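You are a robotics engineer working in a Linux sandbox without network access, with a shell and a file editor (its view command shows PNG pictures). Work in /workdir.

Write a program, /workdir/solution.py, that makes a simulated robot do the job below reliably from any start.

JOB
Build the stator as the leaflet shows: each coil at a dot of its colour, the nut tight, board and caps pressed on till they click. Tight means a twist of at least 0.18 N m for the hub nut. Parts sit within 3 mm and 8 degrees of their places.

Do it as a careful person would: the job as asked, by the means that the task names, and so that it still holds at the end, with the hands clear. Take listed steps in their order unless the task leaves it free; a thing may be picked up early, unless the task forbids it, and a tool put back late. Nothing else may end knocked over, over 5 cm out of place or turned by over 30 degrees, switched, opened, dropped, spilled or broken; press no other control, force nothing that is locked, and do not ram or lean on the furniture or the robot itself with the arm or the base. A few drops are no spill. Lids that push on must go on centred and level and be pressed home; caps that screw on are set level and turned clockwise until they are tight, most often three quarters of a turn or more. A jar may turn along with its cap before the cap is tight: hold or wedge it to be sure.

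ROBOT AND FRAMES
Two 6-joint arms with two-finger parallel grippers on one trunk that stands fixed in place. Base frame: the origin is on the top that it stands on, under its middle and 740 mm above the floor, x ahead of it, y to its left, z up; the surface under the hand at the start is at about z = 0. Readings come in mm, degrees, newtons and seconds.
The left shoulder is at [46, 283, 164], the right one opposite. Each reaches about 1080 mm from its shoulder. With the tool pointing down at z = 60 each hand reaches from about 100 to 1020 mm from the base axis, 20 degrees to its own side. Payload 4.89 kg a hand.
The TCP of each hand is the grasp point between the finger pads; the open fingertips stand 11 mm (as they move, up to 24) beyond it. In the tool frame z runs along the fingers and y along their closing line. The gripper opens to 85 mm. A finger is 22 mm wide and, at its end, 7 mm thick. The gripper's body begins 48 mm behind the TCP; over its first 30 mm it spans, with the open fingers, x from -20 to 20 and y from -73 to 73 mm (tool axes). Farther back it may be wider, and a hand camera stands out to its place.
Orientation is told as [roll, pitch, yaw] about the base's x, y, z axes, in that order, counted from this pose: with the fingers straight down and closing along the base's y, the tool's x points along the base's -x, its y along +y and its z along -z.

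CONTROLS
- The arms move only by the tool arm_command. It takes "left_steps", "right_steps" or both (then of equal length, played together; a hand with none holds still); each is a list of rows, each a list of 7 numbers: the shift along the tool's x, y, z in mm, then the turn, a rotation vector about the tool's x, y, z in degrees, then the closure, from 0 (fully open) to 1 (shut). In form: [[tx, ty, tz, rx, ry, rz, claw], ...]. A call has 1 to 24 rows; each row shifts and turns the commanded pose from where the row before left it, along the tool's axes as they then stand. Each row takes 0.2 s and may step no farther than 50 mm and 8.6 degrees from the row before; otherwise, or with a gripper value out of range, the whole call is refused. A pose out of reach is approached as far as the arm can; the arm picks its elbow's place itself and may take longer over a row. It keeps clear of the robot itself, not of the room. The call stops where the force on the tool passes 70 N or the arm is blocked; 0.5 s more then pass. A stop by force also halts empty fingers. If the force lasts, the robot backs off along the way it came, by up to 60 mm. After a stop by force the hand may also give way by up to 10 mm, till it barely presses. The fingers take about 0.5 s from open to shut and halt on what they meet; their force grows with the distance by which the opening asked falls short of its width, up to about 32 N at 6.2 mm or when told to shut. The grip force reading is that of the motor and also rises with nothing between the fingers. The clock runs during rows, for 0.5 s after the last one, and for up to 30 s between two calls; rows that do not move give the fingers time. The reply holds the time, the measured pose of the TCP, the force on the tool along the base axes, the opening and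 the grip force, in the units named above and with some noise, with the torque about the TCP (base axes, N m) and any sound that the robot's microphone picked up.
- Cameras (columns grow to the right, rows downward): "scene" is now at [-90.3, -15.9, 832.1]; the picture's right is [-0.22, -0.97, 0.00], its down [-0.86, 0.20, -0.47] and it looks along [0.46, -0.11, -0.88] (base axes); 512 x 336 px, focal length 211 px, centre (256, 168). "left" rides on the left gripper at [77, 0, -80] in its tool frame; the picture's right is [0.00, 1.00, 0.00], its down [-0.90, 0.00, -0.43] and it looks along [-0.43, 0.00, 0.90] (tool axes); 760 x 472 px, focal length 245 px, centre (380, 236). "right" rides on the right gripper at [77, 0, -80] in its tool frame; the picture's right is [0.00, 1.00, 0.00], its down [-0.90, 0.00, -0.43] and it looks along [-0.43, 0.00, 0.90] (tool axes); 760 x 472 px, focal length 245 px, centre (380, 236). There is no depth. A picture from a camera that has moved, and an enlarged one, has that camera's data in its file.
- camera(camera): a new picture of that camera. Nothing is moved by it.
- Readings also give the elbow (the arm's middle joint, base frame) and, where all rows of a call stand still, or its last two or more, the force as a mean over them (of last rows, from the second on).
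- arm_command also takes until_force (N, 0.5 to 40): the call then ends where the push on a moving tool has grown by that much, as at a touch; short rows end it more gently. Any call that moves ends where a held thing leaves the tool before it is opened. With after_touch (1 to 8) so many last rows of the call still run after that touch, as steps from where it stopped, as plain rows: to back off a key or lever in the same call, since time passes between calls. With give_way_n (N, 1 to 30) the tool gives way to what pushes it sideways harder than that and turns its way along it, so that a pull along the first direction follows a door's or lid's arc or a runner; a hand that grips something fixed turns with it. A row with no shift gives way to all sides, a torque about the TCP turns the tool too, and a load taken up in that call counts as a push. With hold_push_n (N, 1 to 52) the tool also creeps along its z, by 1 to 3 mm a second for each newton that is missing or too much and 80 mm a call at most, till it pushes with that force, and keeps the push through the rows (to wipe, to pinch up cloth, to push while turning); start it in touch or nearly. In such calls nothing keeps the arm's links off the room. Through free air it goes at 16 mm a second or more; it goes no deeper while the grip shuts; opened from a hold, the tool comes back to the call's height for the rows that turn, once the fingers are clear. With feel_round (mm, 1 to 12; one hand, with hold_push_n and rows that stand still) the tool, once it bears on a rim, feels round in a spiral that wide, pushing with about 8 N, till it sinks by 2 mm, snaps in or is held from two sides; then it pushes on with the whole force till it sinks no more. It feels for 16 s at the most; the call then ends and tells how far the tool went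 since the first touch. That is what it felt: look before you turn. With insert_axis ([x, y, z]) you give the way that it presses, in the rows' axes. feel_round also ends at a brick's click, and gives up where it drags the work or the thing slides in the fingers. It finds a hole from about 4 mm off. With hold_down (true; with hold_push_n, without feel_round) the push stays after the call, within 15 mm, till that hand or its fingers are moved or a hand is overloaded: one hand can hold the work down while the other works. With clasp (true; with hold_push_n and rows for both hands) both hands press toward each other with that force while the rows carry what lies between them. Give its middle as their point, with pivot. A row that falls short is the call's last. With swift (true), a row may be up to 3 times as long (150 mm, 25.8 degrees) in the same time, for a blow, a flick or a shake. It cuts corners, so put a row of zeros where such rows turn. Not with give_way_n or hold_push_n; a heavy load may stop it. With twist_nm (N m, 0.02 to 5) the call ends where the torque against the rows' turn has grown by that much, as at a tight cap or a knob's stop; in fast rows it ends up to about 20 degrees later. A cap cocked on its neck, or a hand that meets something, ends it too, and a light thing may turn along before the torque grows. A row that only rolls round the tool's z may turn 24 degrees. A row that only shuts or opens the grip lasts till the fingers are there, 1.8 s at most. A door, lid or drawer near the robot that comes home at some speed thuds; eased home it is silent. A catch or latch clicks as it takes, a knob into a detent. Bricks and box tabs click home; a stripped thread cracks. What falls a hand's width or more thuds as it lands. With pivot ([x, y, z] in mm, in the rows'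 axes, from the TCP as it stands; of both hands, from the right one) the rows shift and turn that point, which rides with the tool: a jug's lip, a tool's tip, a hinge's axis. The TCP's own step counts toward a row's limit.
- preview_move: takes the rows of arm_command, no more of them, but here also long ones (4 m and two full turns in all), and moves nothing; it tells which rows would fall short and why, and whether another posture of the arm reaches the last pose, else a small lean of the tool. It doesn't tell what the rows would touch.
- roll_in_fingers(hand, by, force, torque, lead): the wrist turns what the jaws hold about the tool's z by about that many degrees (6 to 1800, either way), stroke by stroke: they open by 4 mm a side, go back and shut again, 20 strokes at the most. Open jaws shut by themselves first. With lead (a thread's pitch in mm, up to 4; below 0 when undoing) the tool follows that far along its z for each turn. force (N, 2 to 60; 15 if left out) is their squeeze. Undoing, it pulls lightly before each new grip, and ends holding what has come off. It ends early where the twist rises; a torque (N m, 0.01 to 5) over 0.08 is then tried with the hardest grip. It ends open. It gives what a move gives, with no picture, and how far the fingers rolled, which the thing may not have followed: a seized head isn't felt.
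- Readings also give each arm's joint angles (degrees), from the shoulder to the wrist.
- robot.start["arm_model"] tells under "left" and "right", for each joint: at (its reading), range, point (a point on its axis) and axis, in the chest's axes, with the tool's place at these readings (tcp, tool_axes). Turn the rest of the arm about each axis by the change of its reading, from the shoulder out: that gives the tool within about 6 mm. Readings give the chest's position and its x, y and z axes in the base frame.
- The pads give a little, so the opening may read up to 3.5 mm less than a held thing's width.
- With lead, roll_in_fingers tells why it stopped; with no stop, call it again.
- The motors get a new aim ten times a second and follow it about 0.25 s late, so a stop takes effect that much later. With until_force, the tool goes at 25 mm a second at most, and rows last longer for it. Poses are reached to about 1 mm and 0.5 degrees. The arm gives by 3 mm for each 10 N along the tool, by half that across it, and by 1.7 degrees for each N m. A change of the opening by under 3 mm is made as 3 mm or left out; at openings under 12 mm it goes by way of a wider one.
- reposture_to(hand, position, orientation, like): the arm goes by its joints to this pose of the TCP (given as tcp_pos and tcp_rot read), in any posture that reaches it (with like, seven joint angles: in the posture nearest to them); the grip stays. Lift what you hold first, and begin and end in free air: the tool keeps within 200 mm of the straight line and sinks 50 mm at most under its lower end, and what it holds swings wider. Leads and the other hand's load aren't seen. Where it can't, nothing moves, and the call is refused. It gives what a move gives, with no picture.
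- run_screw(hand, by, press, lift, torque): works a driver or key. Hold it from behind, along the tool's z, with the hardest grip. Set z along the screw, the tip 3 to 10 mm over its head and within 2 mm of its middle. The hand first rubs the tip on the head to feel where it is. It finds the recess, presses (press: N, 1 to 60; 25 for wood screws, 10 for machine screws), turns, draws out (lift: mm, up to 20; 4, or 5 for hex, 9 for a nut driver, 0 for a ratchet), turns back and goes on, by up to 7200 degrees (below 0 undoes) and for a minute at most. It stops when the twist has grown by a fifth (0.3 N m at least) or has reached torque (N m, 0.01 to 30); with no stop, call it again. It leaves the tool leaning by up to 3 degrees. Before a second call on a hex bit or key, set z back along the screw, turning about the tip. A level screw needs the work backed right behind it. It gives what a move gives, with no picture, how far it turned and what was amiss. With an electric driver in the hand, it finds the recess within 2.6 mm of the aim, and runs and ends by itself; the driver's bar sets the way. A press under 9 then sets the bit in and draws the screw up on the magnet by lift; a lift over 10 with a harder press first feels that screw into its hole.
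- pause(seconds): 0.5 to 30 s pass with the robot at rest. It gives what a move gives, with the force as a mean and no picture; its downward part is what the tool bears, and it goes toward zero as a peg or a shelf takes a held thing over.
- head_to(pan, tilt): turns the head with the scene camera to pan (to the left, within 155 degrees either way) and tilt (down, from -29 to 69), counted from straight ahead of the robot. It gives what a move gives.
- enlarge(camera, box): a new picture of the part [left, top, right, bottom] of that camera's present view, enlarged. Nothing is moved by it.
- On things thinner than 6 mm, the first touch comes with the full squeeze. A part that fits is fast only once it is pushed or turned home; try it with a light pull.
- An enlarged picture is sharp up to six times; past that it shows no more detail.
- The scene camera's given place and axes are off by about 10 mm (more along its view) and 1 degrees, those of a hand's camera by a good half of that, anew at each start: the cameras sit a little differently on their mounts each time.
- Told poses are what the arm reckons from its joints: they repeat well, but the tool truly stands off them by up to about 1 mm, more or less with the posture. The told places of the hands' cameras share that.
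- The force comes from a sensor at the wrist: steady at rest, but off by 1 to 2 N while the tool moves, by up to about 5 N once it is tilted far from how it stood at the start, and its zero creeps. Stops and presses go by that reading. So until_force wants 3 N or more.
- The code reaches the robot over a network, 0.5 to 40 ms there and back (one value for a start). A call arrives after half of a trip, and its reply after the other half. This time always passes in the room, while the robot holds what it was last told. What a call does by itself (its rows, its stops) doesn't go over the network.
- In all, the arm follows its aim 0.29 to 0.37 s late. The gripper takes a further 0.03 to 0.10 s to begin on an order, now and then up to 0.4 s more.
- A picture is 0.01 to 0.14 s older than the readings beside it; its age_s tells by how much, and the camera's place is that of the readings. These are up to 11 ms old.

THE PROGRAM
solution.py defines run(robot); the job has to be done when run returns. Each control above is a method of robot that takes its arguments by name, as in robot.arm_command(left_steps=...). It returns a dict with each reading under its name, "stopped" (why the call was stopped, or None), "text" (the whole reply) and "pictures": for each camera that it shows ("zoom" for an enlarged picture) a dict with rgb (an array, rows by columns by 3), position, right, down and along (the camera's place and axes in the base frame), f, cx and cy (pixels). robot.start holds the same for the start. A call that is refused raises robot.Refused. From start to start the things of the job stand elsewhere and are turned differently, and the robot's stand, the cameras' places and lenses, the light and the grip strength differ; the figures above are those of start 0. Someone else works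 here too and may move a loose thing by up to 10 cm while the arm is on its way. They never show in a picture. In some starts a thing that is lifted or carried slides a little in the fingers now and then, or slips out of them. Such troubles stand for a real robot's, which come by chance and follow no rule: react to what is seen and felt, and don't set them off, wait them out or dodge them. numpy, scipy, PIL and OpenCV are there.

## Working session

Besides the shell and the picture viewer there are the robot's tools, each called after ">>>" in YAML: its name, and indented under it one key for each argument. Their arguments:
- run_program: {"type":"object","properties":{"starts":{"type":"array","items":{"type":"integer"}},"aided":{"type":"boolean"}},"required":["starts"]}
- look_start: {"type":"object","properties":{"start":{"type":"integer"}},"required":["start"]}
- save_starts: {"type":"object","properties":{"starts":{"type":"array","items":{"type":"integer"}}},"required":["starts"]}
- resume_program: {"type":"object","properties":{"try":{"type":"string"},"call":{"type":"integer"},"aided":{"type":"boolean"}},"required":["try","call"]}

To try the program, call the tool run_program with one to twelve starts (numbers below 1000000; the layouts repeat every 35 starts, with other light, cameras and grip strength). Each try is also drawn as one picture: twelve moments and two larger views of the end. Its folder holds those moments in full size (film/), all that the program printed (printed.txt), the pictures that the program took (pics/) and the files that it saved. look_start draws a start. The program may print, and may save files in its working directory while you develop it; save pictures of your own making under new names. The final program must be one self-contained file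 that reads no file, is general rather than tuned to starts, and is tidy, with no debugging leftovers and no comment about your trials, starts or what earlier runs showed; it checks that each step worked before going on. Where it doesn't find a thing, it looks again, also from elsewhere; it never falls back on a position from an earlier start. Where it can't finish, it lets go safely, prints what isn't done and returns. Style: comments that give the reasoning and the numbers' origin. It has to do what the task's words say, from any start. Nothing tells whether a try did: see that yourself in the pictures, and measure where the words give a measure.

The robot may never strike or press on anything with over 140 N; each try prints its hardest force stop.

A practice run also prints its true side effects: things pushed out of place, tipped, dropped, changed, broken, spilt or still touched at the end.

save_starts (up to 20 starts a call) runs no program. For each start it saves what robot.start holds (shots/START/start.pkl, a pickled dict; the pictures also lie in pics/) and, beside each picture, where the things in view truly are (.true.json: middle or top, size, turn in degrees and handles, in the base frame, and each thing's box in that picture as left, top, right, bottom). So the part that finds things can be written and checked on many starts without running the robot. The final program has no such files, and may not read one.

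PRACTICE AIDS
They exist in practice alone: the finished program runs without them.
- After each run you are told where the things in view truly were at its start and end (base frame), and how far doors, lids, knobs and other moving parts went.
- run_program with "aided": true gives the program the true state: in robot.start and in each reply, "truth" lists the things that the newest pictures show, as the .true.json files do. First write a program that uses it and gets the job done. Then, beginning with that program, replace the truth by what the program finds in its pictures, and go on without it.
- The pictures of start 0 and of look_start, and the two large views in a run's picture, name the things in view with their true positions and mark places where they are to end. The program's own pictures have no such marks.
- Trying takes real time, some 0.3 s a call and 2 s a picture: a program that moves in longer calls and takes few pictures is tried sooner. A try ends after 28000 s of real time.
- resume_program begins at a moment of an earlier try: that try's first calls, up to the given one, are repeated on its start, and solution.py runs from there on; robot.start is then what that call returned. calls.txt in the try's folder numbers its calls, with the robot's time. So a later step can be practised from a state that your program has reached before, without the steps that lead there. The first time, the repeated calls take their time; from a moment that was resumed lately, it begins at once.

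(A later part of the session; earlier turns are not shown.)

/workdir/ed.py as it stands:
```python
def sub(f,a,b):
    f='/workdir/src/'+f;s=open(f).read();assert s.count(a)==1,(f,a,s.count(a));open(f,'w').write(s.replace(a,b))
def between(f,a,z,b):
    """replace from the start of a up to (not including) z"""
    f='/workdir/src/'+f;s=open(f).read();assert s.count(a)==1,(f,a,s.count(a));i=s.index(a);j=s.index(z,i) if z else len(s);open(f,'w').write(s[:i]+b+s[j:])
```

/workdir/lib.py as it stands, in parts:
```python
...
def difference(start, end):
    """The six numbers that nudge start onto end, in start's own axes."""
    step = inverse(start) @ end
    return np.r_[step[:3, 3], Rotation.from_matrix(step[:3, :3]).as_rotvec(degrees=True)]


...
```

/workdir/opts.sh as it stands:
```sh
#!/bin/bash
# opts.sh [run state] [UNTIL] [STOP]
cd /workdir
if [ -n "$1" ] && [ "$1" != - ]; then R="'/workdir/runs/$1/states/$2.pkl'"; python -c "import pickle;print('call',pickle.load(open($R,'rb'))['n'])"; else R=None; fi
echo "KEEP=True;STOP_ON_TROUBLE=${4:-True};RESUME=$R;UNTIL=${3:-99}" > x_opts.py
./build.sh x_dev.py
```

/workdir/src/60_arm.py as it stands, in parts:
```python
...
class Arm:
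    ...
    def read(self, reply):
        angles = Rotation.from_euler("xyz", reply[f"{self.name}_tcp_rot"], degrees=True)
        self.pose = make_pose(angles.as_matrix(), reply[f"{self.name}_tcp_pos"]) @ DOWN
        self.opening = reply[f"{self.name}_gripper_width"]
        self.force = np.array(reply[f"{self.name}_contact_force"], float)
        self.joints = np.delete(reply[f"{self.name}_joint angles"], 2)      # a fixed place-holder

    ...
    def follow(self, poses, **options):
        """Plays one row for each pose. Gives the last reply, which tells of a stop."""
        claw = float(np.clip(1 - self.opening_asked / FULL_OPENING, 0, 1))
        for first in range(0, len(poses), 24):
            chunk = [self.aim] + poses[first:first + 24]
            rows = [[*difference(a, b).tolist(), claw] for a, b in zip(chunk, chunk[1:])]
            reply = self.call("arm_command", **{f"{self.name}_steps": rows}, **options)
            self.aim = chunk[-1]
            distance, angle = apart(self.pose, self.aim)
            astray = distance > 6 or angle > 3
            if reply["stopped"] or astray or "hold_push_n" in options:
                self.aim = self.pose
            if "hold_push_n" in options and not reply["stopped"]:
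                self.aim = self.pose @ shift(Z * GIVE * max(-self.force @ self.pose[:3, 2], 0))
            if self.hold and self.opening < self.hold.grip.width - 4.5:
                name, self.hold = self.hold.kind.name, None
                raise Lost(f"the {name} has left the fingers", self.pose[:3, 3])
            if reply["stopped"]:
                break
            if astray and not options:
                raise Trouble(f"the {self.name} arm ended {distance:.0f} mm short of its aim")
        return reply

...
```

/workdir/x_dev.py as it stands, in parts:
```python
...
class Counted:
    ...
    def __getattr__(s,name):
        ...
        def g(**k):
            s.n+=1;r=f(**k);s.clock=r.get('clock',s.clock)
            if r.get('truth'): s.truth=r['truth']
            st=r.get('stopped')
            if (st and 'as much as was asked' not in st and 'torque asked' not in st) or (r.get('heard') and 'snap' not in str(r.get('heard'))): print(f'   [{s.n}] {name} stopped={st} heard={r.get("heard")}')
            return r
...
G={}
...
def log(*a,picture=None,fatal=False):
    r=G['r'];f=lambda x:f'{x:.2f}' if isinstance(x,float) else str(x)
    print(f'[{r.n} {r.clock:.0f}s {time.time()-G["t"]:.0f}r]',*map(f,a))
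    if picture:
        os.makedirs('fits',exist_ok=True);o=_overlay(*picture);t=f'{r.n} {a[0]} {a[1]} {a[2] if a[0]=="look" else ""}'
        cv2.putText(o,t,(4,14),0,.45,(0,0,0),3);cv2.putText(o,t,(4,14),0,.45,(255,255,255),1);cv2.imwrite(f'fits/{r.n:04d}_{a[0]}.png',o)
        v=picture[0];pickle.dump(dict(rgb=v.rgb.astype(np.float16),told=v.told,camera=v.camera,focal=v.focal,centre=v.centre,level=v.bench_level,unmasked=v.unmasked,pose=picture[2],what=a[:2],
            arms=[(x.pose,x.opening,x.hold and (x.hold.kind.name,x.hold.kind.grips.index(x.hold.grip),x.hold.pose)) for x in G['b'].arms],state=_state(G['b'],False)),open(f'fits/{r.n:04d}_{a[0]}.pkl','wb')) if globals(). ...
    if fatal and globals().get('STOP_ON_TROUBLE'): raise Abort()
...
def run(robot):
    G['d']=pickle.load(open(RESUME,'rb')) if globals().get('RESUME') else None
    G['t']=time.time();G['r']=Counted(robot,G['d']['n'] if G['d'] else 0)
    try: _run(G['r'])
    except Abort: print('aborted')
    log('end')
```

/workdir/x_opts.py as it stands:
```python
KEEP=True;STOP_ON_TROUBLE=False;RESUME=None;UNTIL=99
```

>>> run_program:
  starts: [1,2,3,4]
  aided: true

```text
start 1: the program ran to its end; ended at 1051 s after 406 calls; force stops 0; side effects: none; picture: runs/024_start1/film.png
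truly, at the start (base frame, mm): yellow coil segment middle [316.0, -373.0, 28.0], turned 11.0 degrees; yellow coil segment middle [215.0, 147.0, 28.0], turned -14.0 degrees; green coil segment middle [227.0, -324.0, 28.0], turned 14.0 degrees; green coil segment middle [305.0, 194.0, 28.0], turned -18.0 degrees; blue coil segment middle [282.0, -238.0, 28.0], turned 17.0 degrees; blue coil segment middle [252.0, 282.0, 28.0], turned -15.0 degrees; yellow coil segment middle [210.0, -256.0, 28.0], turned 13.0 degrees; yellow coil segment middle [324.0, 262.0, 28.0], turned -19.0 degrees; green coil segment middle [244.0, -392.0, 28.0], turned 16.0 degrees; green coil segment middle [286.0, 127.0, 28.0], turned -16.0 degrees; blue coil segment middle [299.0, -306.0, 28.0], turned 12.0 degrees; blue coil segment middle [234.0, 214.0, 28.0], turned -13.0 degrees; terminal plate middle [47.0, -255.0, 7.0], turned 17.0 degrees; brass spacer middle [-91.0, 210.0, 6.0], turned 157.0 degrees; hall board middle [-53.0, -377.0, 7.0], turned 53.0 degrees; hub nut middle [41.0, 289.0, 6.0], turned -12.0 degrees
truly, at the end (base frame, mm): yellow coil segment middle [89.0, -60.0, 61.0], turned 179.0 degrees; yellow coil segment middle [203.0, -29.0, 61.0], turned 32.0 degrees; green coil segment middle [119.0, -113.0, 61.0], turned -121.0 degrees; green coil segment middle [151.0, 2.0, 61.0], turned 89.0 degrees; blue coil segment middle [120.0, -6.0, 61.0], turned 119.0 degrees; blue coil segment middle [203.0, -91.0, 61.0], turned -31.0 degrees; yellow coil segment middle [96.0, -90.0, 61.0], turned -151.0 degrees; yellow coil segment middle [212.0, -60.0, 61.0], turned 2.0 degrees; green coil segment middle [149.0, -122.0, 61.0], turned -91.0 degrees; green coil segment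 middle [181.0, -7.0, 61.0], turned 60.0 degrees; blue coil segment middle [181.0, -113.0, 61.0], turned -60.0 degrees; blue coil segment middle [97.0, -30.0, 61.0], turned 149.0 degrees; terminal plate middle [150.0, -60.0, 80.0], turned 0.0 degrees; brass spacer middle [150.0, -60.0, 93.0], turned -173.0 degrees; hall board middle [-53.0, -377.0, 7.0], turned 53.0 degrees; yellow terminal cap middle [34.0, 227.0, 7.0], turned -99.0 degrees
down 0.27 [ 0.  -1.2  3.5]
[359 818s 826r] look nut 0.65 [349.7  420.5    5.68] [  0.2    0.18   0.08  -0.05  -0.09 -59.99]
[365 830s 835r] grip left 21.80 [-0.36  0.16  1.18  0.   -0.2   0.11] [-0.4 -0.3  0.8]
[368 837s 846r] hold 0.86 [0.   0.26 0.07] [ 0.04 -0.09  0.05]
[369 837s 847r] base 0.91 [149.7  -59.57  73.12] [-0.1   0.42  0.07 -0.03 -0.11 -0.01]
[373 846s 858r] touch 9.09 [-0.3 -0.3  0.6] 
[374 908s 974r] roll 4.49 None 1050.00 34.00
[375 968s 1078r] roll 0.29 None 900.00 34.00
[376 1000s 1138r] roll -0.71 the twist at the wrist rose to the torque asked for 209.00 33.30
[379 1004s 1141r] confirm 0.93 [ 0.33  0.35  0.19 -0.21 -0.04 37.88]
[379 1004s 1141r] === seat 15 hall board
no hand can take the hall board to its seat
[379 1004s 1141r] trouble
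no hand can take the hall board to its seat
[380 1008s 1143r] trouble
no hand can take the hall board to its seat
[381 1009s 1144r] trouble
no hand can take the hall board to its seat
[382 1010s 1144r] trouble
no hand can take the hall board to its seat
[383 1012s 1145r] trouble
no hand can take the hall board to its seat
[384 1013s 1146r] trouble
no hand can take the hall board to its seat
[385 1014s 1146r] trouble
no hand can take the hall board to its seat
[386 1015s 1147r] trouble
no hand can take the hall board to its seat
[387 1017s 1148r] trouble
no hand can take the hall board to its seat
[388 1018s 1148r] trouble
no hand can take the hall board to its seat
[389 1019s 1149r] trouble
no hand can take the hall board to its seat
[390 1021s 1150r] trouble
no hand can take the hall board to its seat
[391 1022s 1151r] trouble
no hand can take the hall board to its seat
[392 1023s 1151r] trouble
no hand can take the hall board to its seat
[393 1025s 1152r] trouble
no hand can take the hall board to its seat
[394 1026s 1153r] trouble
no hand can take the hall board to its seat
[395 1027s 1153r] trouble
no hand can take the hall board to its seat
[396 1029s 1154r] trouble
no hand can take the hall board to its seat
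[397 1030s 1155r] trouble
no hand can take the hall board to its seat
[398 1031s 1156r] trouble
no hand can take the hall board to its seat
[399 1032s 1156r] trouble
no hand can take the hall board to its seat
[400 1034s 1157r] trouble
no hand can take the hall board to its seat
[401 1035s 1158r] trouble
no hand can take the hall board to its seat
[402 1036s 1158r] trouble
Stopped: the hall board could not be put in
Not done: hall board, blue cap, green cap, yellow cap
[406 1051s 1165r] end

start 2: the program ran to its end; ended at 830 s after 349 calls; force stops 0; side effects: none; picture: runs/024_start2/film.png
truly, at the start (base frame, mm): yellow coil segment middle [178.0, 186.0, 28.0], turned 179.0 degrees; yellow coil segment middle [332.0, -312.0, 28.0], turned 169.0 degrees; green coil segment middle [254.0, 118.0, 28.0], turned -178.0 degrees; green coil segment middle [244.0, -364.0, 28.0], turned 165.0 degrees; blue coil segment middle [182.0, 46.0, 28.0], turned -175.0 degrees; blue coil segment middle [300.0, -448.0, 28.0], turned 168.0 degrees; yellow coil segment middle [256.0, 48.0, 28.0], turned -179.0 degrees; yellow coil segment middle [228.0, -432.0, 28.0], turned 164.0 degrees; green coil segment middle [252.0, 188.0, 28.0], turned -176.0 degrees; green coil segment middle [260.0, -295.0, 28.0], turned 167.0 degrees; blue coil segment middle [180.0, 116.0, 28.0], turned 180.0 degrees; blue coil segment middle [316.0, -380.0, 28.0], turned 170.0 degrees; terminal plate middle [422.0, 109.0, 7.0], turned -149.0 degrees; brass spacer middle [351.0, -537.0, 6.0], turned 93.0 degrees; hall board middle [495.0, 252.0, 7.0], turned -130.0 degrees; yellow terminal cap middle [424.0, -367.0, 7.0], turned -4.0 degrees
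truly, at the end (base frame, mm): yellow coil segment middle [412.0, -140.0, 61.0], turned 0.0 degrees; yellow coil segment middle [289.0, -140.0, 61.0], turned 180.0 degrees; green coil segment middle [319.0, -193.0, 61.0], turned -120.0 degrees; green coil segment middle [350.0, -78.0, 61.0], turned 89.0 degrees; blue coil segment middle [381.0, -195.0, 61.0], turned -62.0 degrees; blue coil segment middle [300.0, -448.0, 28.0], turned 168.0 degrees; yellow coil segment middle [297.0, -171.0, 61.0], turned -150.0 degrees; yellow coil segment middle [404.0, -110.0, 61.0], turned 29.0 degrees; green coil segment middle [381.0, -87.0, 61.0], turned 59.0 degrees; green coil segment middle [350.0, -202.0, 61.0], turned -91.0 degrees; blue coil segment middle [319.0, -87.0, 61.0], turned 120.0 degrees; blue coil segment middle [404.0, -171.0, 61.0], turned -30.0 degrees; terminal plate middle [422.0, 109.0, 7.0], turned -149.0 degrees; hall board middle [495.0, 252.0, 7.0], turned -130.0 degrees
dot 11
[305 748s 728r] look blue coil 0.70 [179.54 115.77  27.81] [-0.22  0.02 -0.09 -0.04  0.03  0.5 ]
[311 759s 735r] grip left 22.00 [ 0.64 -0.04 -1.    0.05 -0.36 -0.31] [0.4 0.1 0.6]
[313 764s 741r] hold 0.91 [-0.21 -0.24 -0.5 ] [-0.14  0.19 -0.06]
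[314 764s 743r] base 1.00 [ 349.78 -140.69    0.56] [0.19 0.31 0.56 0.05 0.07 0.02]
[319 778s 757r] touch -0.46 [-0.5  0.3  1. ] 
[322 782s 761r] confirm 0.97 [-0.33  0.5  -0.39  0.16  0.37 -0.41]
[322 782s 761r] === seat 11 blue coil at dot 12
the left arm has no free way to [ 298. -449.  117.]
[322 782s 762r] trouble
the left arm has no free way to [ 298. -449.  117.]
[323 785s 764r] trouble
the left arm has no free way to [ 298. -449.  117.]
[324 787s 765r] trouble
the left arm has no free way to [ 298. -449.  117.]
[325 788s 766r] trouble
the left arm has no free way to [ 298. -449.  117.]
[326 789s 766r] trouble
the left arm has no free way to [ 298. -449.  117.]
[327 791s 767r] trouble
the left arm has no free way to [ 298. -449.  117.]
[328 792s 768r] trouble
the left arm has no free way to [ 298. -449.  117.]
[329 793s 769r] trouble
the left arm has no free way to [ 298. -449.  117.]
[330 795s 770r] trouble
the left arm has no free way to [ 298. -449.  117.]
[331 796s 771r] trouble
the left arm has no free way to [ 298. -449.  117.]
[332 797s 772r] trouble
the left arm has no free way to [ 298. -449.  117.]
[333 799s 773r] trouble
the left arm has no free way to [ 298. -449.  117.]
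[334 800s 774r] trouble
the left arm has no free way to [ 298. -449.  117.]
[335 801s 775r] trouble
the left arm has no free way to [ 298. -449.  117.]
[336 803s 776r] trouble
the left arm has no free way to [ 298. -449.  117.]
[337 804s 777r] trouble
the left arm has no free way to [ 298. -449.  117.]
[338 805s 777r] trouble
the left arm has no free way to [ 298. -449.  117.]
[339 807s 778r] trouble
the left arm has no free way to [ 298. -449.  117.]
[340 808s 779r] trouble
the left arm has no free way to [ 298. -449.  117.]
[341 809s 780r] trouble
the left arm has no free way to [ 298. -449.  117.]
[342 811s 781r] trouble
the left arm has no free way to [ 298. -449.  117.]
[343 812s 782r] trouble
the left arm has no free way to [ 298. -449.  117.]
[344 813s 783r] trouble
the left arm has no free way to [ 298. -449.  117.]
[345 815s 784r] trouble
Stopped: the blue coil at dot 12 could not be put in
Not done: blue coil at dot 12, terminal plate, spacer, nut, hall board, blue cap, green cap, yellow cap
[349 830s 794r] end

start 3: the program ran to its end; ended at 1512 s after 565 calls; force stops 0; side effects: none; picture: runs/024_start3/film.png
truly, at the start (base frame, mm): yellow coil segment middle [227.0, 304.0, 28.0], turned 174.0 degrees; yellow coil segment middle [278.0, -241.0, 28.0], turned -175.0 degrees; green coil segment middle [298.0, 230.0, 28.0], turned 177.0 degrees; green coil segment middle [209.0, -315.0, 28.0], turned -179.0 degrees; blue coil segment middle [220.0, 164.0, 28.0], turned -180.0 degrees; blue coil segment middle [286.0, -381.0, 28.0], turned -176.0 degrees; yellow coil segment middle [294.0, 160.0, 28.0], turned 176.0 degrees; yellow coil segment middle [213.0, -385.0, 28.0], turned -180.0 degrees; green coil segment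 middle [301.0, 300.0, 28.0], turned 179.0 degrees; green coil segment middle [205.0, -245.0, 28.0], turned -177.0 degrees; blue coil segment middle [224.0, 234.0, 28.0], turned 175.0 degrees; blue coil segment middle [282.0, -311.0, 28.0], turned -174.0 degrees; terminal plate middle [446.0, 163.0, 7.0], turned 176.0 degrees; brass spacer middle [490.0, -305.0, 6.0], turned 109.0 degrees; hall board middle [459.0, 371.0, 7.0], turned 117.0 degrees; yellow terminal cap middle [366.0, -165.0, 7.0], turned 27.0 degrees
truly, at the end (base frame, mm): yellow coil segment middle [411.0, -41.0, 61.0], turned -1.0 degrees; yellow coil segment middle [288.0, -39.0, 61.0], turned -179.0 degrees; green coil segment middle [318.0, -93.0, 61.0], turned -121.0 degrees; green coil segment middle [352.0, 22.0, 61.0], turned 88.0 degrees; blue coil segment middle [379.0, -94.0, 61.0], turned -62.0 degrees; blue coil segment middle [321.0, 14.0, 61.0], turned 118.0 degrees; yellow coil segment middle [296.0, -70.0, 61.0], turned -150.0 degrees; yellow coil segment middle [404.0, -11.0, 61.0], turned 29.0 degrees; green coil segment middle [349.0, -102.0, 61.0], turned -91.0 degrees; green coil segment middle [382.0, 12.0, 61.0], turned 58.0 degrees; blue coil segment middle [297.0, -8.0, 61.0], turned 148.0 degrees; blue coil segment middle [403.0, -72.0, 61.0], turned -32.0 degrees; terminal plate middle [350.0, -40.0, 80.0], turned 179.0 degrees; brass spacer middle [350.0, -40.0, 93.0], turned 122.0 degrees; hall board middle [381.0, -41.0, 83.0], turned 178.0 degrees; yellow terminal cap middle [330.0, -10.0, 87.0], turned 106.0 degrees
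36s 1301r] touch 0.84 [1.2 0.8 0.7] 
[450 1239s 1312r] press 20 0.54 [0.7 0.8 6.4] 
[452 1242s 1325r] press 35 -1.26 [-0.6  3.3  8. ] snap
[455 1247s 1332r] confirm 1.00 [ 0.26 -0.    0.15 -0.2  -0.14 -0.09]
[455 1247s 1332r] === seat 17 green cap
[457 1254s 1338r] look green cap 0.92 [ 431.74 -175.78    6.45] [ 0.04  1.25 -0.63 -2.06  0.    0.  ]
[463 1267s 1348r] grip right 12.70 [ 0.65  0.29  0.6   0.    0.2  -0.08] [ 0.4 -0.2  0.2]
[465 1270s 1352r] hold 0.80 [-0.06  0.04  0.69] [ 0.   -0.19  0.2 ]
[470 1282s 1365r] down -0.74 [0.2 0.4 1.6]
[474 1292s 1372r] look green cap 0.92 [ 468.1  -242.23    6.49] [ 0.01 -2.35 -1.04  0.61 -0.01 -0.  ]
[479 1304s 1379r] grip right 12.70 [-0.77 -0.46 -0.3  -0.3   0.11  0.28] [0.8 1.5 1.3]
[482 1312s 1389r] hold 0.73 [0.15 0.15 1.36] [-0.02 -0.68  0.07]
[487 1324s 1401r] down -0.82 [-0.2  0.2  1.7]
[491 1334s 1408r] look green cap 0.94 [ 471.2  -241.95   10.52] [  -1.58   -0.27   -0.03    0.04    0.01 -118.79]
[497 1345s 1416r] grip right 12.70 [ 0.25 -0.45  0.56  0.22  0.23  0.01] [-0.4  0.4  0.2]
[499 1350s 1423r] hold 0.89 [-0.54  0.34  0.61] [-0.02 -1.28 -0.02]
[500 1350s 1424r] base 0.93 [350.32 -40.58  72.89] [-0.4  -0.29 -0.65 -0.06 -0.23  0.4 ]
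[505 1363s 1447r] touch 0.98 [0.7 0.3 1.9] 
[507 1366s 1462r] press 20 0.78 [ 0.1 -0.3  6.4] 
[509 1370s 1482r] press 35 -1.12 [ 2.1 -2.2  8.3] snap
[512 1375s 1490r] confirm 1.00 [-0.13  0.11  0.24 -0.17 -0.16  0.3 ]
[512 1375s 1490r] === seat 18 yellow cap
[520 1406s 1512r] look yellow cap 0.93 [ 365.95 -164.9     6.54] [-0.04 -0.53  0.35 -0.31  0.03  0.  ]
the left arm ended 6 mm short of its aim
[521 1409s 1514r] trouble
[524 1414s 1518r] look yellow cap 0.93 [ 366.04 -165.05    6.54] [ 0.    0.17 -0.01 -0.01  0.    0.  ]
[530 1427s 1528r] grip left 12.70 [ 0.46  0.5  -0.2   0.15  0.12 -0.05] [ 1.8 -1.1 -0.5]
[533 1435s 1539r] hold 0.77 [-0.01 -0.11 -0.26] [ 0.01 -0.82 -0.07]
[538 1447s 1553r] down 0.39 [-1.9  1.2  0.9]
[542 1457s 1561r] look yellow cap 0.94 [ 429.34 -281.84   10.61] [  1.39  -0.15   0.06   0.07   0.02 120.5 ]
[548 1470s 1571r] grip left 12.70 [0.38 0.01 0.25 0.2  0.14 0.  ] [0.7 0.5 0. ]
[550 1475s 1578r] hold 0.88 [0.08 0.07 0.62] [-0.05  1.27  0.  ]
[551 1475s 1579r] base 0.94 [350.35 -40.73  73.78] [-0.44 -0.14  0.24  0.15 -0.09  0.09]
[556 1487s 1601r] touch 0.27 [0.7 1.1 0.6] 
[558 1491s 1619r] press 20 -0.73 [-0.2  4.6  5.5] snap
[561 1495s 1626r] confirm 1.00 [ 0.13 -0.09  0.27  0.19 -0.06  0.42]
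The stator is built.
[565 1512s 1637r] end

start 4: the program ran to its end; ended at 1340 s after 528 calls; force stops 0; side effects: none; picture: runs/024_start4/film.png
truly, at the start (base frame, mm): yellow coil segment middle [236.0, 313.0, 28.0], turned 156.0 degrees; yellow coil segment middle [330.0, -211.0, 28.0], turned -174.0 degrees; green coil segment middle [281.0, 222.0, 28.0], turned 159.0 degrees; green coil segment middle [262.0, -287.0, 28.0], turned -178.0 degrees; blue coil segment middle [186.0, 183.0, 28.0], turned 162.0 degrees; blue coil segment middle [341.0, -351.0, 28.0], turned -175.0 degrees; yellow coil segment middle [256.0, 156.0, 28.0], turned 158.0 degrees; yellow coil segment middle [267.0, -357.0, 28.0], turned -179.0 degrees; green coil segment middle [306.0, 287.0, 28.0], turned 161.0 degrees; green coil segment middle [257.0, -217.0, 28.0], turned -176.0 degrees; blue coil segment middle [211.0, 248.0, 28.0], turned 157.0 degrees; blue coil segment middle [336.0, -281.0, 28.0], turned -173.0 degrees; terminal plate middle [478.0, 139.0, 7.0], turned -167.0 degrees; hall board middle [513.0, 240.0, 7.0], turned -103.0 degrees; yellow terminal cap middle [421.0, -336.0, 7.0], turned 40.0 degrees; green terminal cap middle [416.0, -266.0, 7.0], turned 3.0 degrees
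truly, at the end (base frame, mm): yellow coil segment middle [411.0, -41.0, 61.0], turned -1.0 degrees; yellow coil segment middle [289.0, -39.0, 61.0], turned 179.0 degrees; green coil segment middle [381.0, 13.0, 61.0], turned 59.0 degrees; green coil segment middle [349.0, -101.0, 61.0], turned -91.0 degrees; blue coil segment middle [320.0, 14.0, 61.0], turned 119.0 degrees; blue coil segment middle [403.0, -71.0, 61.0], turned -30.0 degrees; yellow coil segment middle [296.0, -70.0, 61.0], turned -151.0 degrees; yellow coil segment middle [404.0, -10.0, 61.0], turned 29.0 degrees; green coil segment middle [351.0, 23.0, 61.0], turned 90.0 degrees; green coil segment middle [319.0, -93.0, 61.0], turned -121.0 degrees; blue coil segment middle [298.0, -8.0, 61.0], turned 149.0 degrees; blue coil segment middle [380.0, -93.0, 61.0], turned -61.0 degrees; terminal plate middle [350.0, -40.0, 80.0], turned 179.0 degrees; brass spacer middle [350.0, -40.0, 93.0], turned -155.0 degrees; hall board middle [381.0, -40.0, 83.0], turned 179.0 degrees; yellow terminal cap middle [330.0, -10.0, 87.0], turned -107.0 degrees
.06]
[413 1076s 1186r] down -0.77 [ 0.3 -3.   0. ]
[417 1086s 1190r] look blue cap 0.96 [ 509.46 -399.63   10.56] [-0.35 -0.05  0.01 -0.    0.01 30.3 ]
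[423 1097s 1196r] grip right 12.80 [-0.39 -0.2   0.2   0.09  0.19 -0.1 ] [0.1 0.  1.5]
[425 1102s 1202r] hold 0.97 [0.01 0.25 0.07] [-0.05 -0.25 -0.  ]
[426 1102s 1203r] base 0.91 [349.38 -39.3   73.44] [ 0.08  0.45 -0.09  0.04 -0.06 -0.73]
[430 1112s 1216r] touch 1.35 [ 0.  -0.8  0.6] 
[432 1115s 1227r] press 20 -0.05 [-0.7 -0.8  4.9] snap
[435 1119s 1231r] confirm 1.00 [ 0.09 -0.36  0.42  0.1   0.32  0.24]
[435 1119s 1231r] === seat 17 green cap
[443 1151s 1249r] look green cap 0.93 [ 415.59 -265.86    6.5 ] [-0.    1.02 -0.24 -0.02  0.   -0.  ]
the left arm ended 6 mm short of its aim
[444 1153s 1251r] trouble
[447 1158s 1254r] look green cap 0.94 [ 415.94 -265.71    6.48] [ 0.02 -0.14 -0.36 -0.01 -0.01  0.  ]
[453 1171s 1261r] grip left 12.80 [-0.76 -0.5  -0.7   0.05 -0.01  0.05] [2.  0.8 2.2]
[456 1179s 1270r] hold 0.88 [-0.07 -0.    1.9 ] [-0.02  6.85 -0.1 ]
[461 1191s 1280r] down -1.11 [1.3 1.  2.7]
[465 1200s 1285r] look green cap 0.96 [ 468.1  -201.26   10.5 ] [ -2.21  -0.45  -0.05  -0.03   0.03 -28.78]
[471 1212s 1291r] grip left 12.80 [ 0.45 -0.45 -0.16 -0.29 -0.36 -0.08] [ 0.5  0.7 -0.6]
[473 1216s 1297r] hold 0.77 [-0.13 -0.15  0.29] [ 0.06  0.39 -0.01]
[474 1216s 1298r] base 0.91 [349.42 -39.98  72.84] [ 0.05  1.13 -0.69  0.07 -0.12 -0.62]
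[479 1228s 1314r] touch 1.41 [0.2 0.5 0.1] 
[481 1232s 1326r] press 20 -0.09 [-0.9  1.9  5.7] snap
[484 1236s 1333r] confirm 0.99 [ 0.08 -0.06  0.05 -0.06 -0.14  0.31]
[484 1236s 1333r] === seat 18 yellow cap
[487 1245s 1340r] look yellow cap 0.98 [ 420.93 -335.96    6.55] [-0.05  0.63  0.52 -0.52  0.01  0.  ]
[493 1257s 1347r] grip left 12.80 [ 0.97  0.04 -0.92 -0.09 -0.19 -0.18] [1.5 0.8 1.8]
[496 1267s 1357r] hold 0.96 [ 0.08 -0.03  3.05] [ 0.01 13.99  0.02]
[501 1279s 1368r] down -1.68 [0.8 1.4 3.9]
[505 1288s 1374r] look yellow cap 0.95 [ 465.88 -201.4    10.56] [ -4.21   0.54   0.01   0.    -0.   -30.63]
[511 1299s 1382r] grip left 12.80 [-0.26  0.3  -0.1  -0.1  -0.11 -0.03] [ 0.4  0.5 -0.7]
[513 1304s 1389r] hold 0.74 [ 0.    0.01 -0.21] [ 0.05 -0.21 -0.01]
[514 1304s 1391r] base 0.89 [349.73 -40.05  72.64] [-0.26  1.21 -0.89  0.21 -0.1  -0.65]
[519 1316s 1411r] touch 1.78 [0.5 0.4 0.2] 
[521 1319s 1429r] press 20 0.78 [-0.3  1.3  5.3] snap
[524 1324s 1437r] confirm 1.00 [-0.12  0.03  0.14  0.09  0.05 -0.2 ]
The stator is built.
[528 1340s 1447r] end
```

```bash
cd /workdir; for n in 1 2 3 4; do echo "--- $n"; grep -v -E "^\[[0-9]+ [0-9]+s [0-9]+r\] (look|grip|hold|base|touch|confirm|===|trouble|down|parts|roll)" runs/024_start$n/printed.txt | uniq -c | cut -c1-230 | head -24; done
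```

```text
--- 1
      1 [20 40s 29r] left [-0.8  -2.93 -2.87  0.29  0.06  0.56] [149.89 -59.94] -179.85 0.04
      1 [41 91s 67r] right [  1.41   0.04 -16.09  -0.11  -0.29   0.43] [149.88 -59.7 ] 179.97 0.05
      1 [41 91s 67r] leaflet [-81.63 -66.57] 179.97 0.62 key -0.03
      1 [63 136s 163r] trays [(array([ 265.88, -315.7 ]), np.float64(104.0)), (array([273.88, 204.3 ]), np.float64(76.0))] 261
      1    [98] arm_command stopped=stopped in row 3 (right hand): it sank and bears again, or is held from two sides; the commanded pose is now the measured one heard=None
      1 [98 241s 262r] felt -0.91 [-0.7  1.   1.5]
     24 no hand can take the hall board to its seat
      1 Stopped: the hall board could not be put in
      1 Not done: hall board, blue cap, green cap, yellow cap
      1 [406 1051s 1165r] end
--- 2
      1 [21 42s 29r] right [-2.74  5.57  4.05  0.03  0.05 -0.03] [ 350.4 -140.2] 0.09 0.04
      1 [43 96s 65r] left [-0.54 -1.97  0.17  0.44 -0.51 -0.19] [ 349.97 -140.38] -0.10 0.07
      1 [43 96s 66r] leaflet [570.91 -50.14] -1.50 0.76 key 179.90
      1 [68 159s 173r] trays [(array([213.97, 115.62]), np.float64(92.0)), (array([ 281.97, -372.38]), np.float64(82.0))] 333
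      1 [75 205s 206r] search []
      1 [77 213s 219r] search []
      1 [79 225s 233r] search []
      1 [81 234s 249r] search []
      1 [83 247s 260r] search [('yellow coil', array([ 228., -432.,   28.]), np.float64(0.37)), ('blue coil', array([ 300., -450.,   28.]), np.float64(0.31))]
      1 the left arm ended 6 mm short of its aim
      1    [259] arm_command stopped=stopped in row 3 (left hand): it sank and bears again, or is held from two sides; the commanded pose is now the measured one heard=None
      1 [259 644s 626r] felt 0.04 [ 0.4 -0.5  0.6]
      1    [280] arm_command stopped=stopped in row 3 (left hand): it sank and bears again, or is held from two sides; the commanded pose is now the measured one heard=None
      1 [280 694s 678r] felt -1.08 [-1.1  0.7  0.1]
     24 the left arm has no free way to [ 298. -449.  117.]
      1 Stopped: the blue coil at dot 12 could not be put in
      1 Not done: blue coil at dot 12, terminal plate, spacer, nut, hall board, blue cap, green cap, yellow cap
      1 [349 830s 794r] end
--- 3
      1 [20 39s 28r] right [-2.93  0.05 -6.32 -0.29  0.18  0.04] [349.84 -40.13] -179.85 0.03
      1 [42 94s 64r] left [-1.34 -0.26  4.97  0.43 -0.16  0.2 ] [350.17 -40.71] 179.83 0.12
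      1 [42 94s 65r] leaflet [581.36 -56.23] -1.37 0.77 key 179.83
      1 [66 156s 171r] trays [(array([ 246.17, -304.71]), np.float64(94.0)), (array([258.17, 231.29]), np.float64(88.0))] 317
      1 [161 418s 424r] felt -0.72 [-5.4  8.5  7.7]
      1 the left arm ended 8 mm short of its aim
      1 [407 1124s 1191r] press 20 -0.59 [-1.3  1.6  6.8] snap
      1    [447] arm_command stopped=stopped in row 3 (right hand): it sank and bears again, or is held from two sides; the commanded pose is now the measured one heard=None
      1 [447 1234s 1296r] felt 0.84 [0.9 1.  1. ]
      1 [450 1239s 1312r] press 20 0.54 [0.7 0.8 6.4] 
      1 [452 1242s 1325r] press 35 -1.26 [-0.6  3.3  8. ] snap
      1 [507 1366s 1462r] press 20 0.78 [ 0.1 -0.3  6.4] 
      1 [509 1370s 1482r] press 35 -1.12 [ 2.1 -2.2  8.3] snap
      1 the left arm ended 6 mm short of its aim
      1 [558 1491s 1619r] press 20 -0.73 [-0.2  4.6  5.5] snap
      1 The stator is built.
      1 [565 1512s 1637r] end
--- 4
      1 [21 41s 29r] right [ -0.2   -4.61 -12.28  -0.59   0.35  -0.37] [349.85 -39.21] 179.91 0.07
      1 [41 91s 63r] left [ 0.57 -0.66  1.83  0.11 -0.05  0.38] [349.79 -39.76] -179.94 0.07
      1 [41 91s 64r] leaflet [568.16 -92.5 ] -2.54 0.75 key -179.94
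      1 [65 152s 170r] trays [(array([241.79, 236.24]), np.float64(70.0)), (array([ 297.79, -279.76]), np.float64(96.00000000000001))] 301
      1    [219] arm_command stopped=stopped in row 3 (right hand): it sank and bears again, or is held from two sides; the commanded pose is now the measured one heard=None
      1 [219 519s 522r] felt -0.57 [-0.9 -0.9  1.5]
      1 the fingers shut to 16 mm on the spacer
      1 [330 749s 748r] search [('spacer', array([200.,  10.,   6.]), np.float64(0.8))]
      1    [346] arm_command stopped=stopped in row 3 (right hand): it sank and bears again, or is held from two sides; the commanded pose is now the measured one heard=None
      1 [346 788s 803r] felt -0.48 [ 0.4 -0.6  1.2]
      1 [393 1030s 1155r] press 20 -0.37 [0.4 1.4 6.6] snap
      1 [432 1115s 1227r] press 20 -0.05 [-0.7 -0.8  4.9] snap
      1 the left arm ended 6 mm short of its aim
      1 [481 1232s 1326r] press 20 -0.09 [-0.9  1.9  5.7] snap
      1 [521 1319s 1429r] press 20 0.78 [-0.3  1.3  5.3] snap
      1 The stator is built.
      1 [528 1340s 1447r] end
```

View /workdir/runs/024_start3/film.png

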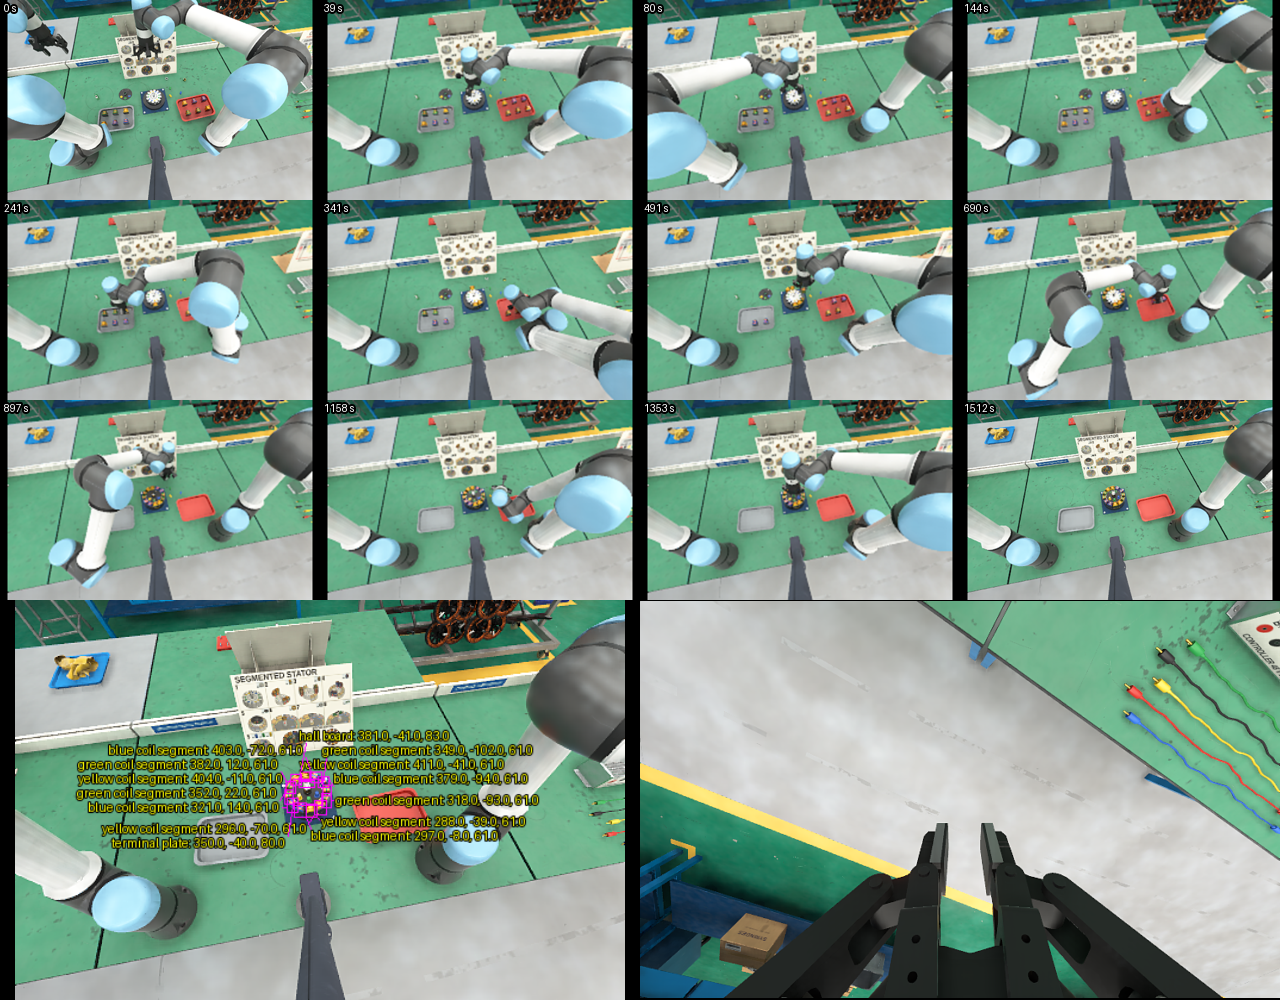

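```bash
cd /workdir; c(){ cut -c1-200; }; grep -B6 -A8 "8 mm short" runs/024_start3/printed.txt | c; echo; grep -B4 -A6 "shut to 16" runs/024_start4/printed.txt | c; echo; grep -B3 -A3 "6 mm short" runs/024_start2/printed.txt | c; echo; grep -h " touch " runs/024_start?/printed.txt | awk '{printf "%s ",$5}'; echo; grep -h " grip " runs/024_start?/printed.txt | awk '{printf "%s ",$6}'
```

```text
[212 530s 517r] grip right 22.10 [ 0.3   0.05  0.55  0.13  0.17 -0.16] [0.  0.  1.2]
[215 541s 529r] hold 0.90 [0.17 0.19 0.72] [-0.01 -0.47  0.01]
[216 541s 531r] base 1.00 [350.05 -40.39  -0.03] [ 0.12 -0.32 -0.03  0.04 -0.03 -1.16]
[220 553s 545r] touch -0.68 [-3.7  0.7  1.7] 
[223 558s 549r] confirm 0.94 [-0.2  -0.41 -0.24  0.11  0.27 -0.25]
[223 558s 549r] === seat 7 green coil at dot 10
the left arm ended 8 mm short of its aim
[228 584s 566r] trouble
[232 592s 573r] look green coil 0.65 [ 208.53 -315.67   27.83] [-0.63 -0.99 -0.07  0.12  0.01 -0.71]
[238 604s 582r] grip left 22.10 [-0.23 -0.59 -0.88  0.29 -0.12 -0.28] [1.3 0.1 0.1]
[241 612s 592r] hold 0.93 [ 0.21  0.63 -0.28] [-0.2   0.13  0.41]
[242 612s 593r] base 1.00 [349.96 -40.84   0.51] [ 0.21  0.13  0.51  0.06 -0.07 -1.5 ]
[247 626s 609r] touch -0.34 [ 1.1  0.1 -0.1] 
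[250 630s 612r] confirm 0.98 [ 0.29 -0.32 -0.04 -0.01  0.31 -0.04]
[250 630s 612r] === seat 8 blue coil at dot 5

[319 726s 727r] confirm 0.85 [ 0.16 -0.11  0.69 -0.37  0.19 -0.07]
[319 726s 727r] === seat 13 spacer
[321 730s 731r] look spacer 0.86 [218.01 -44.23   6.05] [-0.33 -0.02 -0.03 -0.01  0.08  0.22]
[327 742s 739r] grip right 15.60 [-0.41  0.12 -0.84  0.11 -0.26 -0.12] [1.3 0.1 0.8]
the fingers shut to 16 mm on the spacer
[327 742s 739r] trouble
[330 749s 748r] search [('spacer', array([200.,  10.,   6.]), np.float64(0.8))]
[332 757s 753r] look spacer 0.86 [200.24  10.43   6.06] [ 0.18  0.18 -0.02  0.    0.05  0.21]
[338 769s 762r] grip right 22.90 [-0.67 -0.01 -0.63  0.01 -0.44 -0.12] [-0.2 -1.   0.7]
[340 773s 770r] hold 0.94 [-0.04  0.07  0.38] [-0.01  0.5  -0.05]
[341 773s 771r] base 0.89 [349.53 -38.78  73.45] [-0.06 -0.07 -0.08  0.18  0.04 -0.01]

[232 569s 556r] touch -0.16 [-0.3 -0.3  0.5] 
[235 573s 560r] confirm 0.93 [ 0.53 -0.14 -0.13 -0.12  0.2  -0.13]
[235 573s 560r] === seat 7 green coil at dot 10
the left arm ended 6 mm short of its aim
[241 603s 579r] trouble
[244 608s 585r] look green coil 0.54 [ 243.14 -363.63   27.82] [ 0.11 -0.76 -0.06  0.04 -0.   -0.07]
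[250 620s 593r] grip left 22.00 [-0.36  0.46  0.21 -0.27  0.08 -0.02] [0.2 0.9 2.8]

-0.46 21.29 -0.91 -0.98 -0.71 -0.15 -0.24 -0.09 -0.16 -0.03 -0.28 -0.08 -0.09 0.33 -0.09 9.09 0.13 0.11 -0.09 -0.22 0.01 0.02 -0.16 21.54 -0.06 20.52 -1.08 -0.97 -0.46 0.29 -0.09 -0.33 20.88 -0.72 -0.05 -0.16 -0.68 -0.34 -0.51 -0.93 -0.47 -0.31 0.11 -0.16 9.17 0.61 7.24 0.84 0.98 0.27 -0.26 -0.41 -0.32 -0.47 -0.14 -0.68 -0.57 21.03 -0.57 -0.24 -0.51 -0.45 -0.56 0.67 8.32 -0.48 8.52 1.13 1.35 1.41 1.78 
21.80 21.80 21.80 21.80 21.80 21.80 21.80 21.80 21.80 21.80 21.80 21.80 28.10 22.90 21.80 21.80 22.00 22.00 22.00 22.00 22.00 22.00 22.00 22.00 22.00 22.00 22.00 22.00 22.10 22.10 22.10 22.10 22.10 22.10 22.10 22.10 22.10 22.10 22.10 22.10 22.10 28.10 22.90 22.10 20.00 12.70 12.70 12.70 12.70 12.70 12.70 12.70 22.00 22.00 22.00 22.00 22.00 22.00 22.00 22.00 22.00 22.00 22.00 22.00 27.90 15.60 22.90 22.00 20.00 12.80 12.80 12.80 12.80 12.80 12.80 
```

```bash
cd /workdir; python - <<'E'
s=open('x_dev.py').read()
s=s.replace('''    print(f'[{r.n} {r.clock:.0f}s {time.time()-G["t"]:.0f}r]',*map(f,a))''','''    _note(f'[{r.n} {r.clock:.0f}s {time.time()-G["t"]:.0f}r]',*map(f,a))''')
s=s.replace('''G={}
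''','''G={}
import builtins
def _note(*a):
    with open('log.txt','a') as o: builtins.print(*a,file=o)
def print(*a):
    _note('!!',*a);G['np']=G.get('np',0)+1
    if G['np']<8 or str(a[0]).startswith(('Stopped','Not done','The stator')): builtins.print(f'[{G["r"].n}]',*a)
''')
s=s.replace('''print(f'   [{s.n}] {name} stopped={st} heard={r.get("heard")}')''','''_note(f'   [{s.n}] {name} stopped={st} heard={r.get("heard")}')
            if name=='arm_command' and any(w in r['text'] for w in ('short','reach','longer')): _note(f'   [{s.n}] TEXT',r['text'][:300].replace(chr(10),' | '))''')
s=s.replace('''    log('end')''','''    log('end')
    if globals().get('HIDE'): robot.head_to(pan=0,tilt=-29)''')
open('x_dev.py','w').write(s)
from ed import *
sub('60_arm.py','''            astray = distance > 6 or angle > 3
''','''            astray = distance > 6 or angle > 3
            if distance > 3 and not options:
                log("astray", first, len(poses), difference(self.aim, self.pose), self.joints, reply["text"][:200])
''')
E
./opts.sh - - 0 False; echo "HIDE=True" >> x_opts.py
```

```text
(no output)
```

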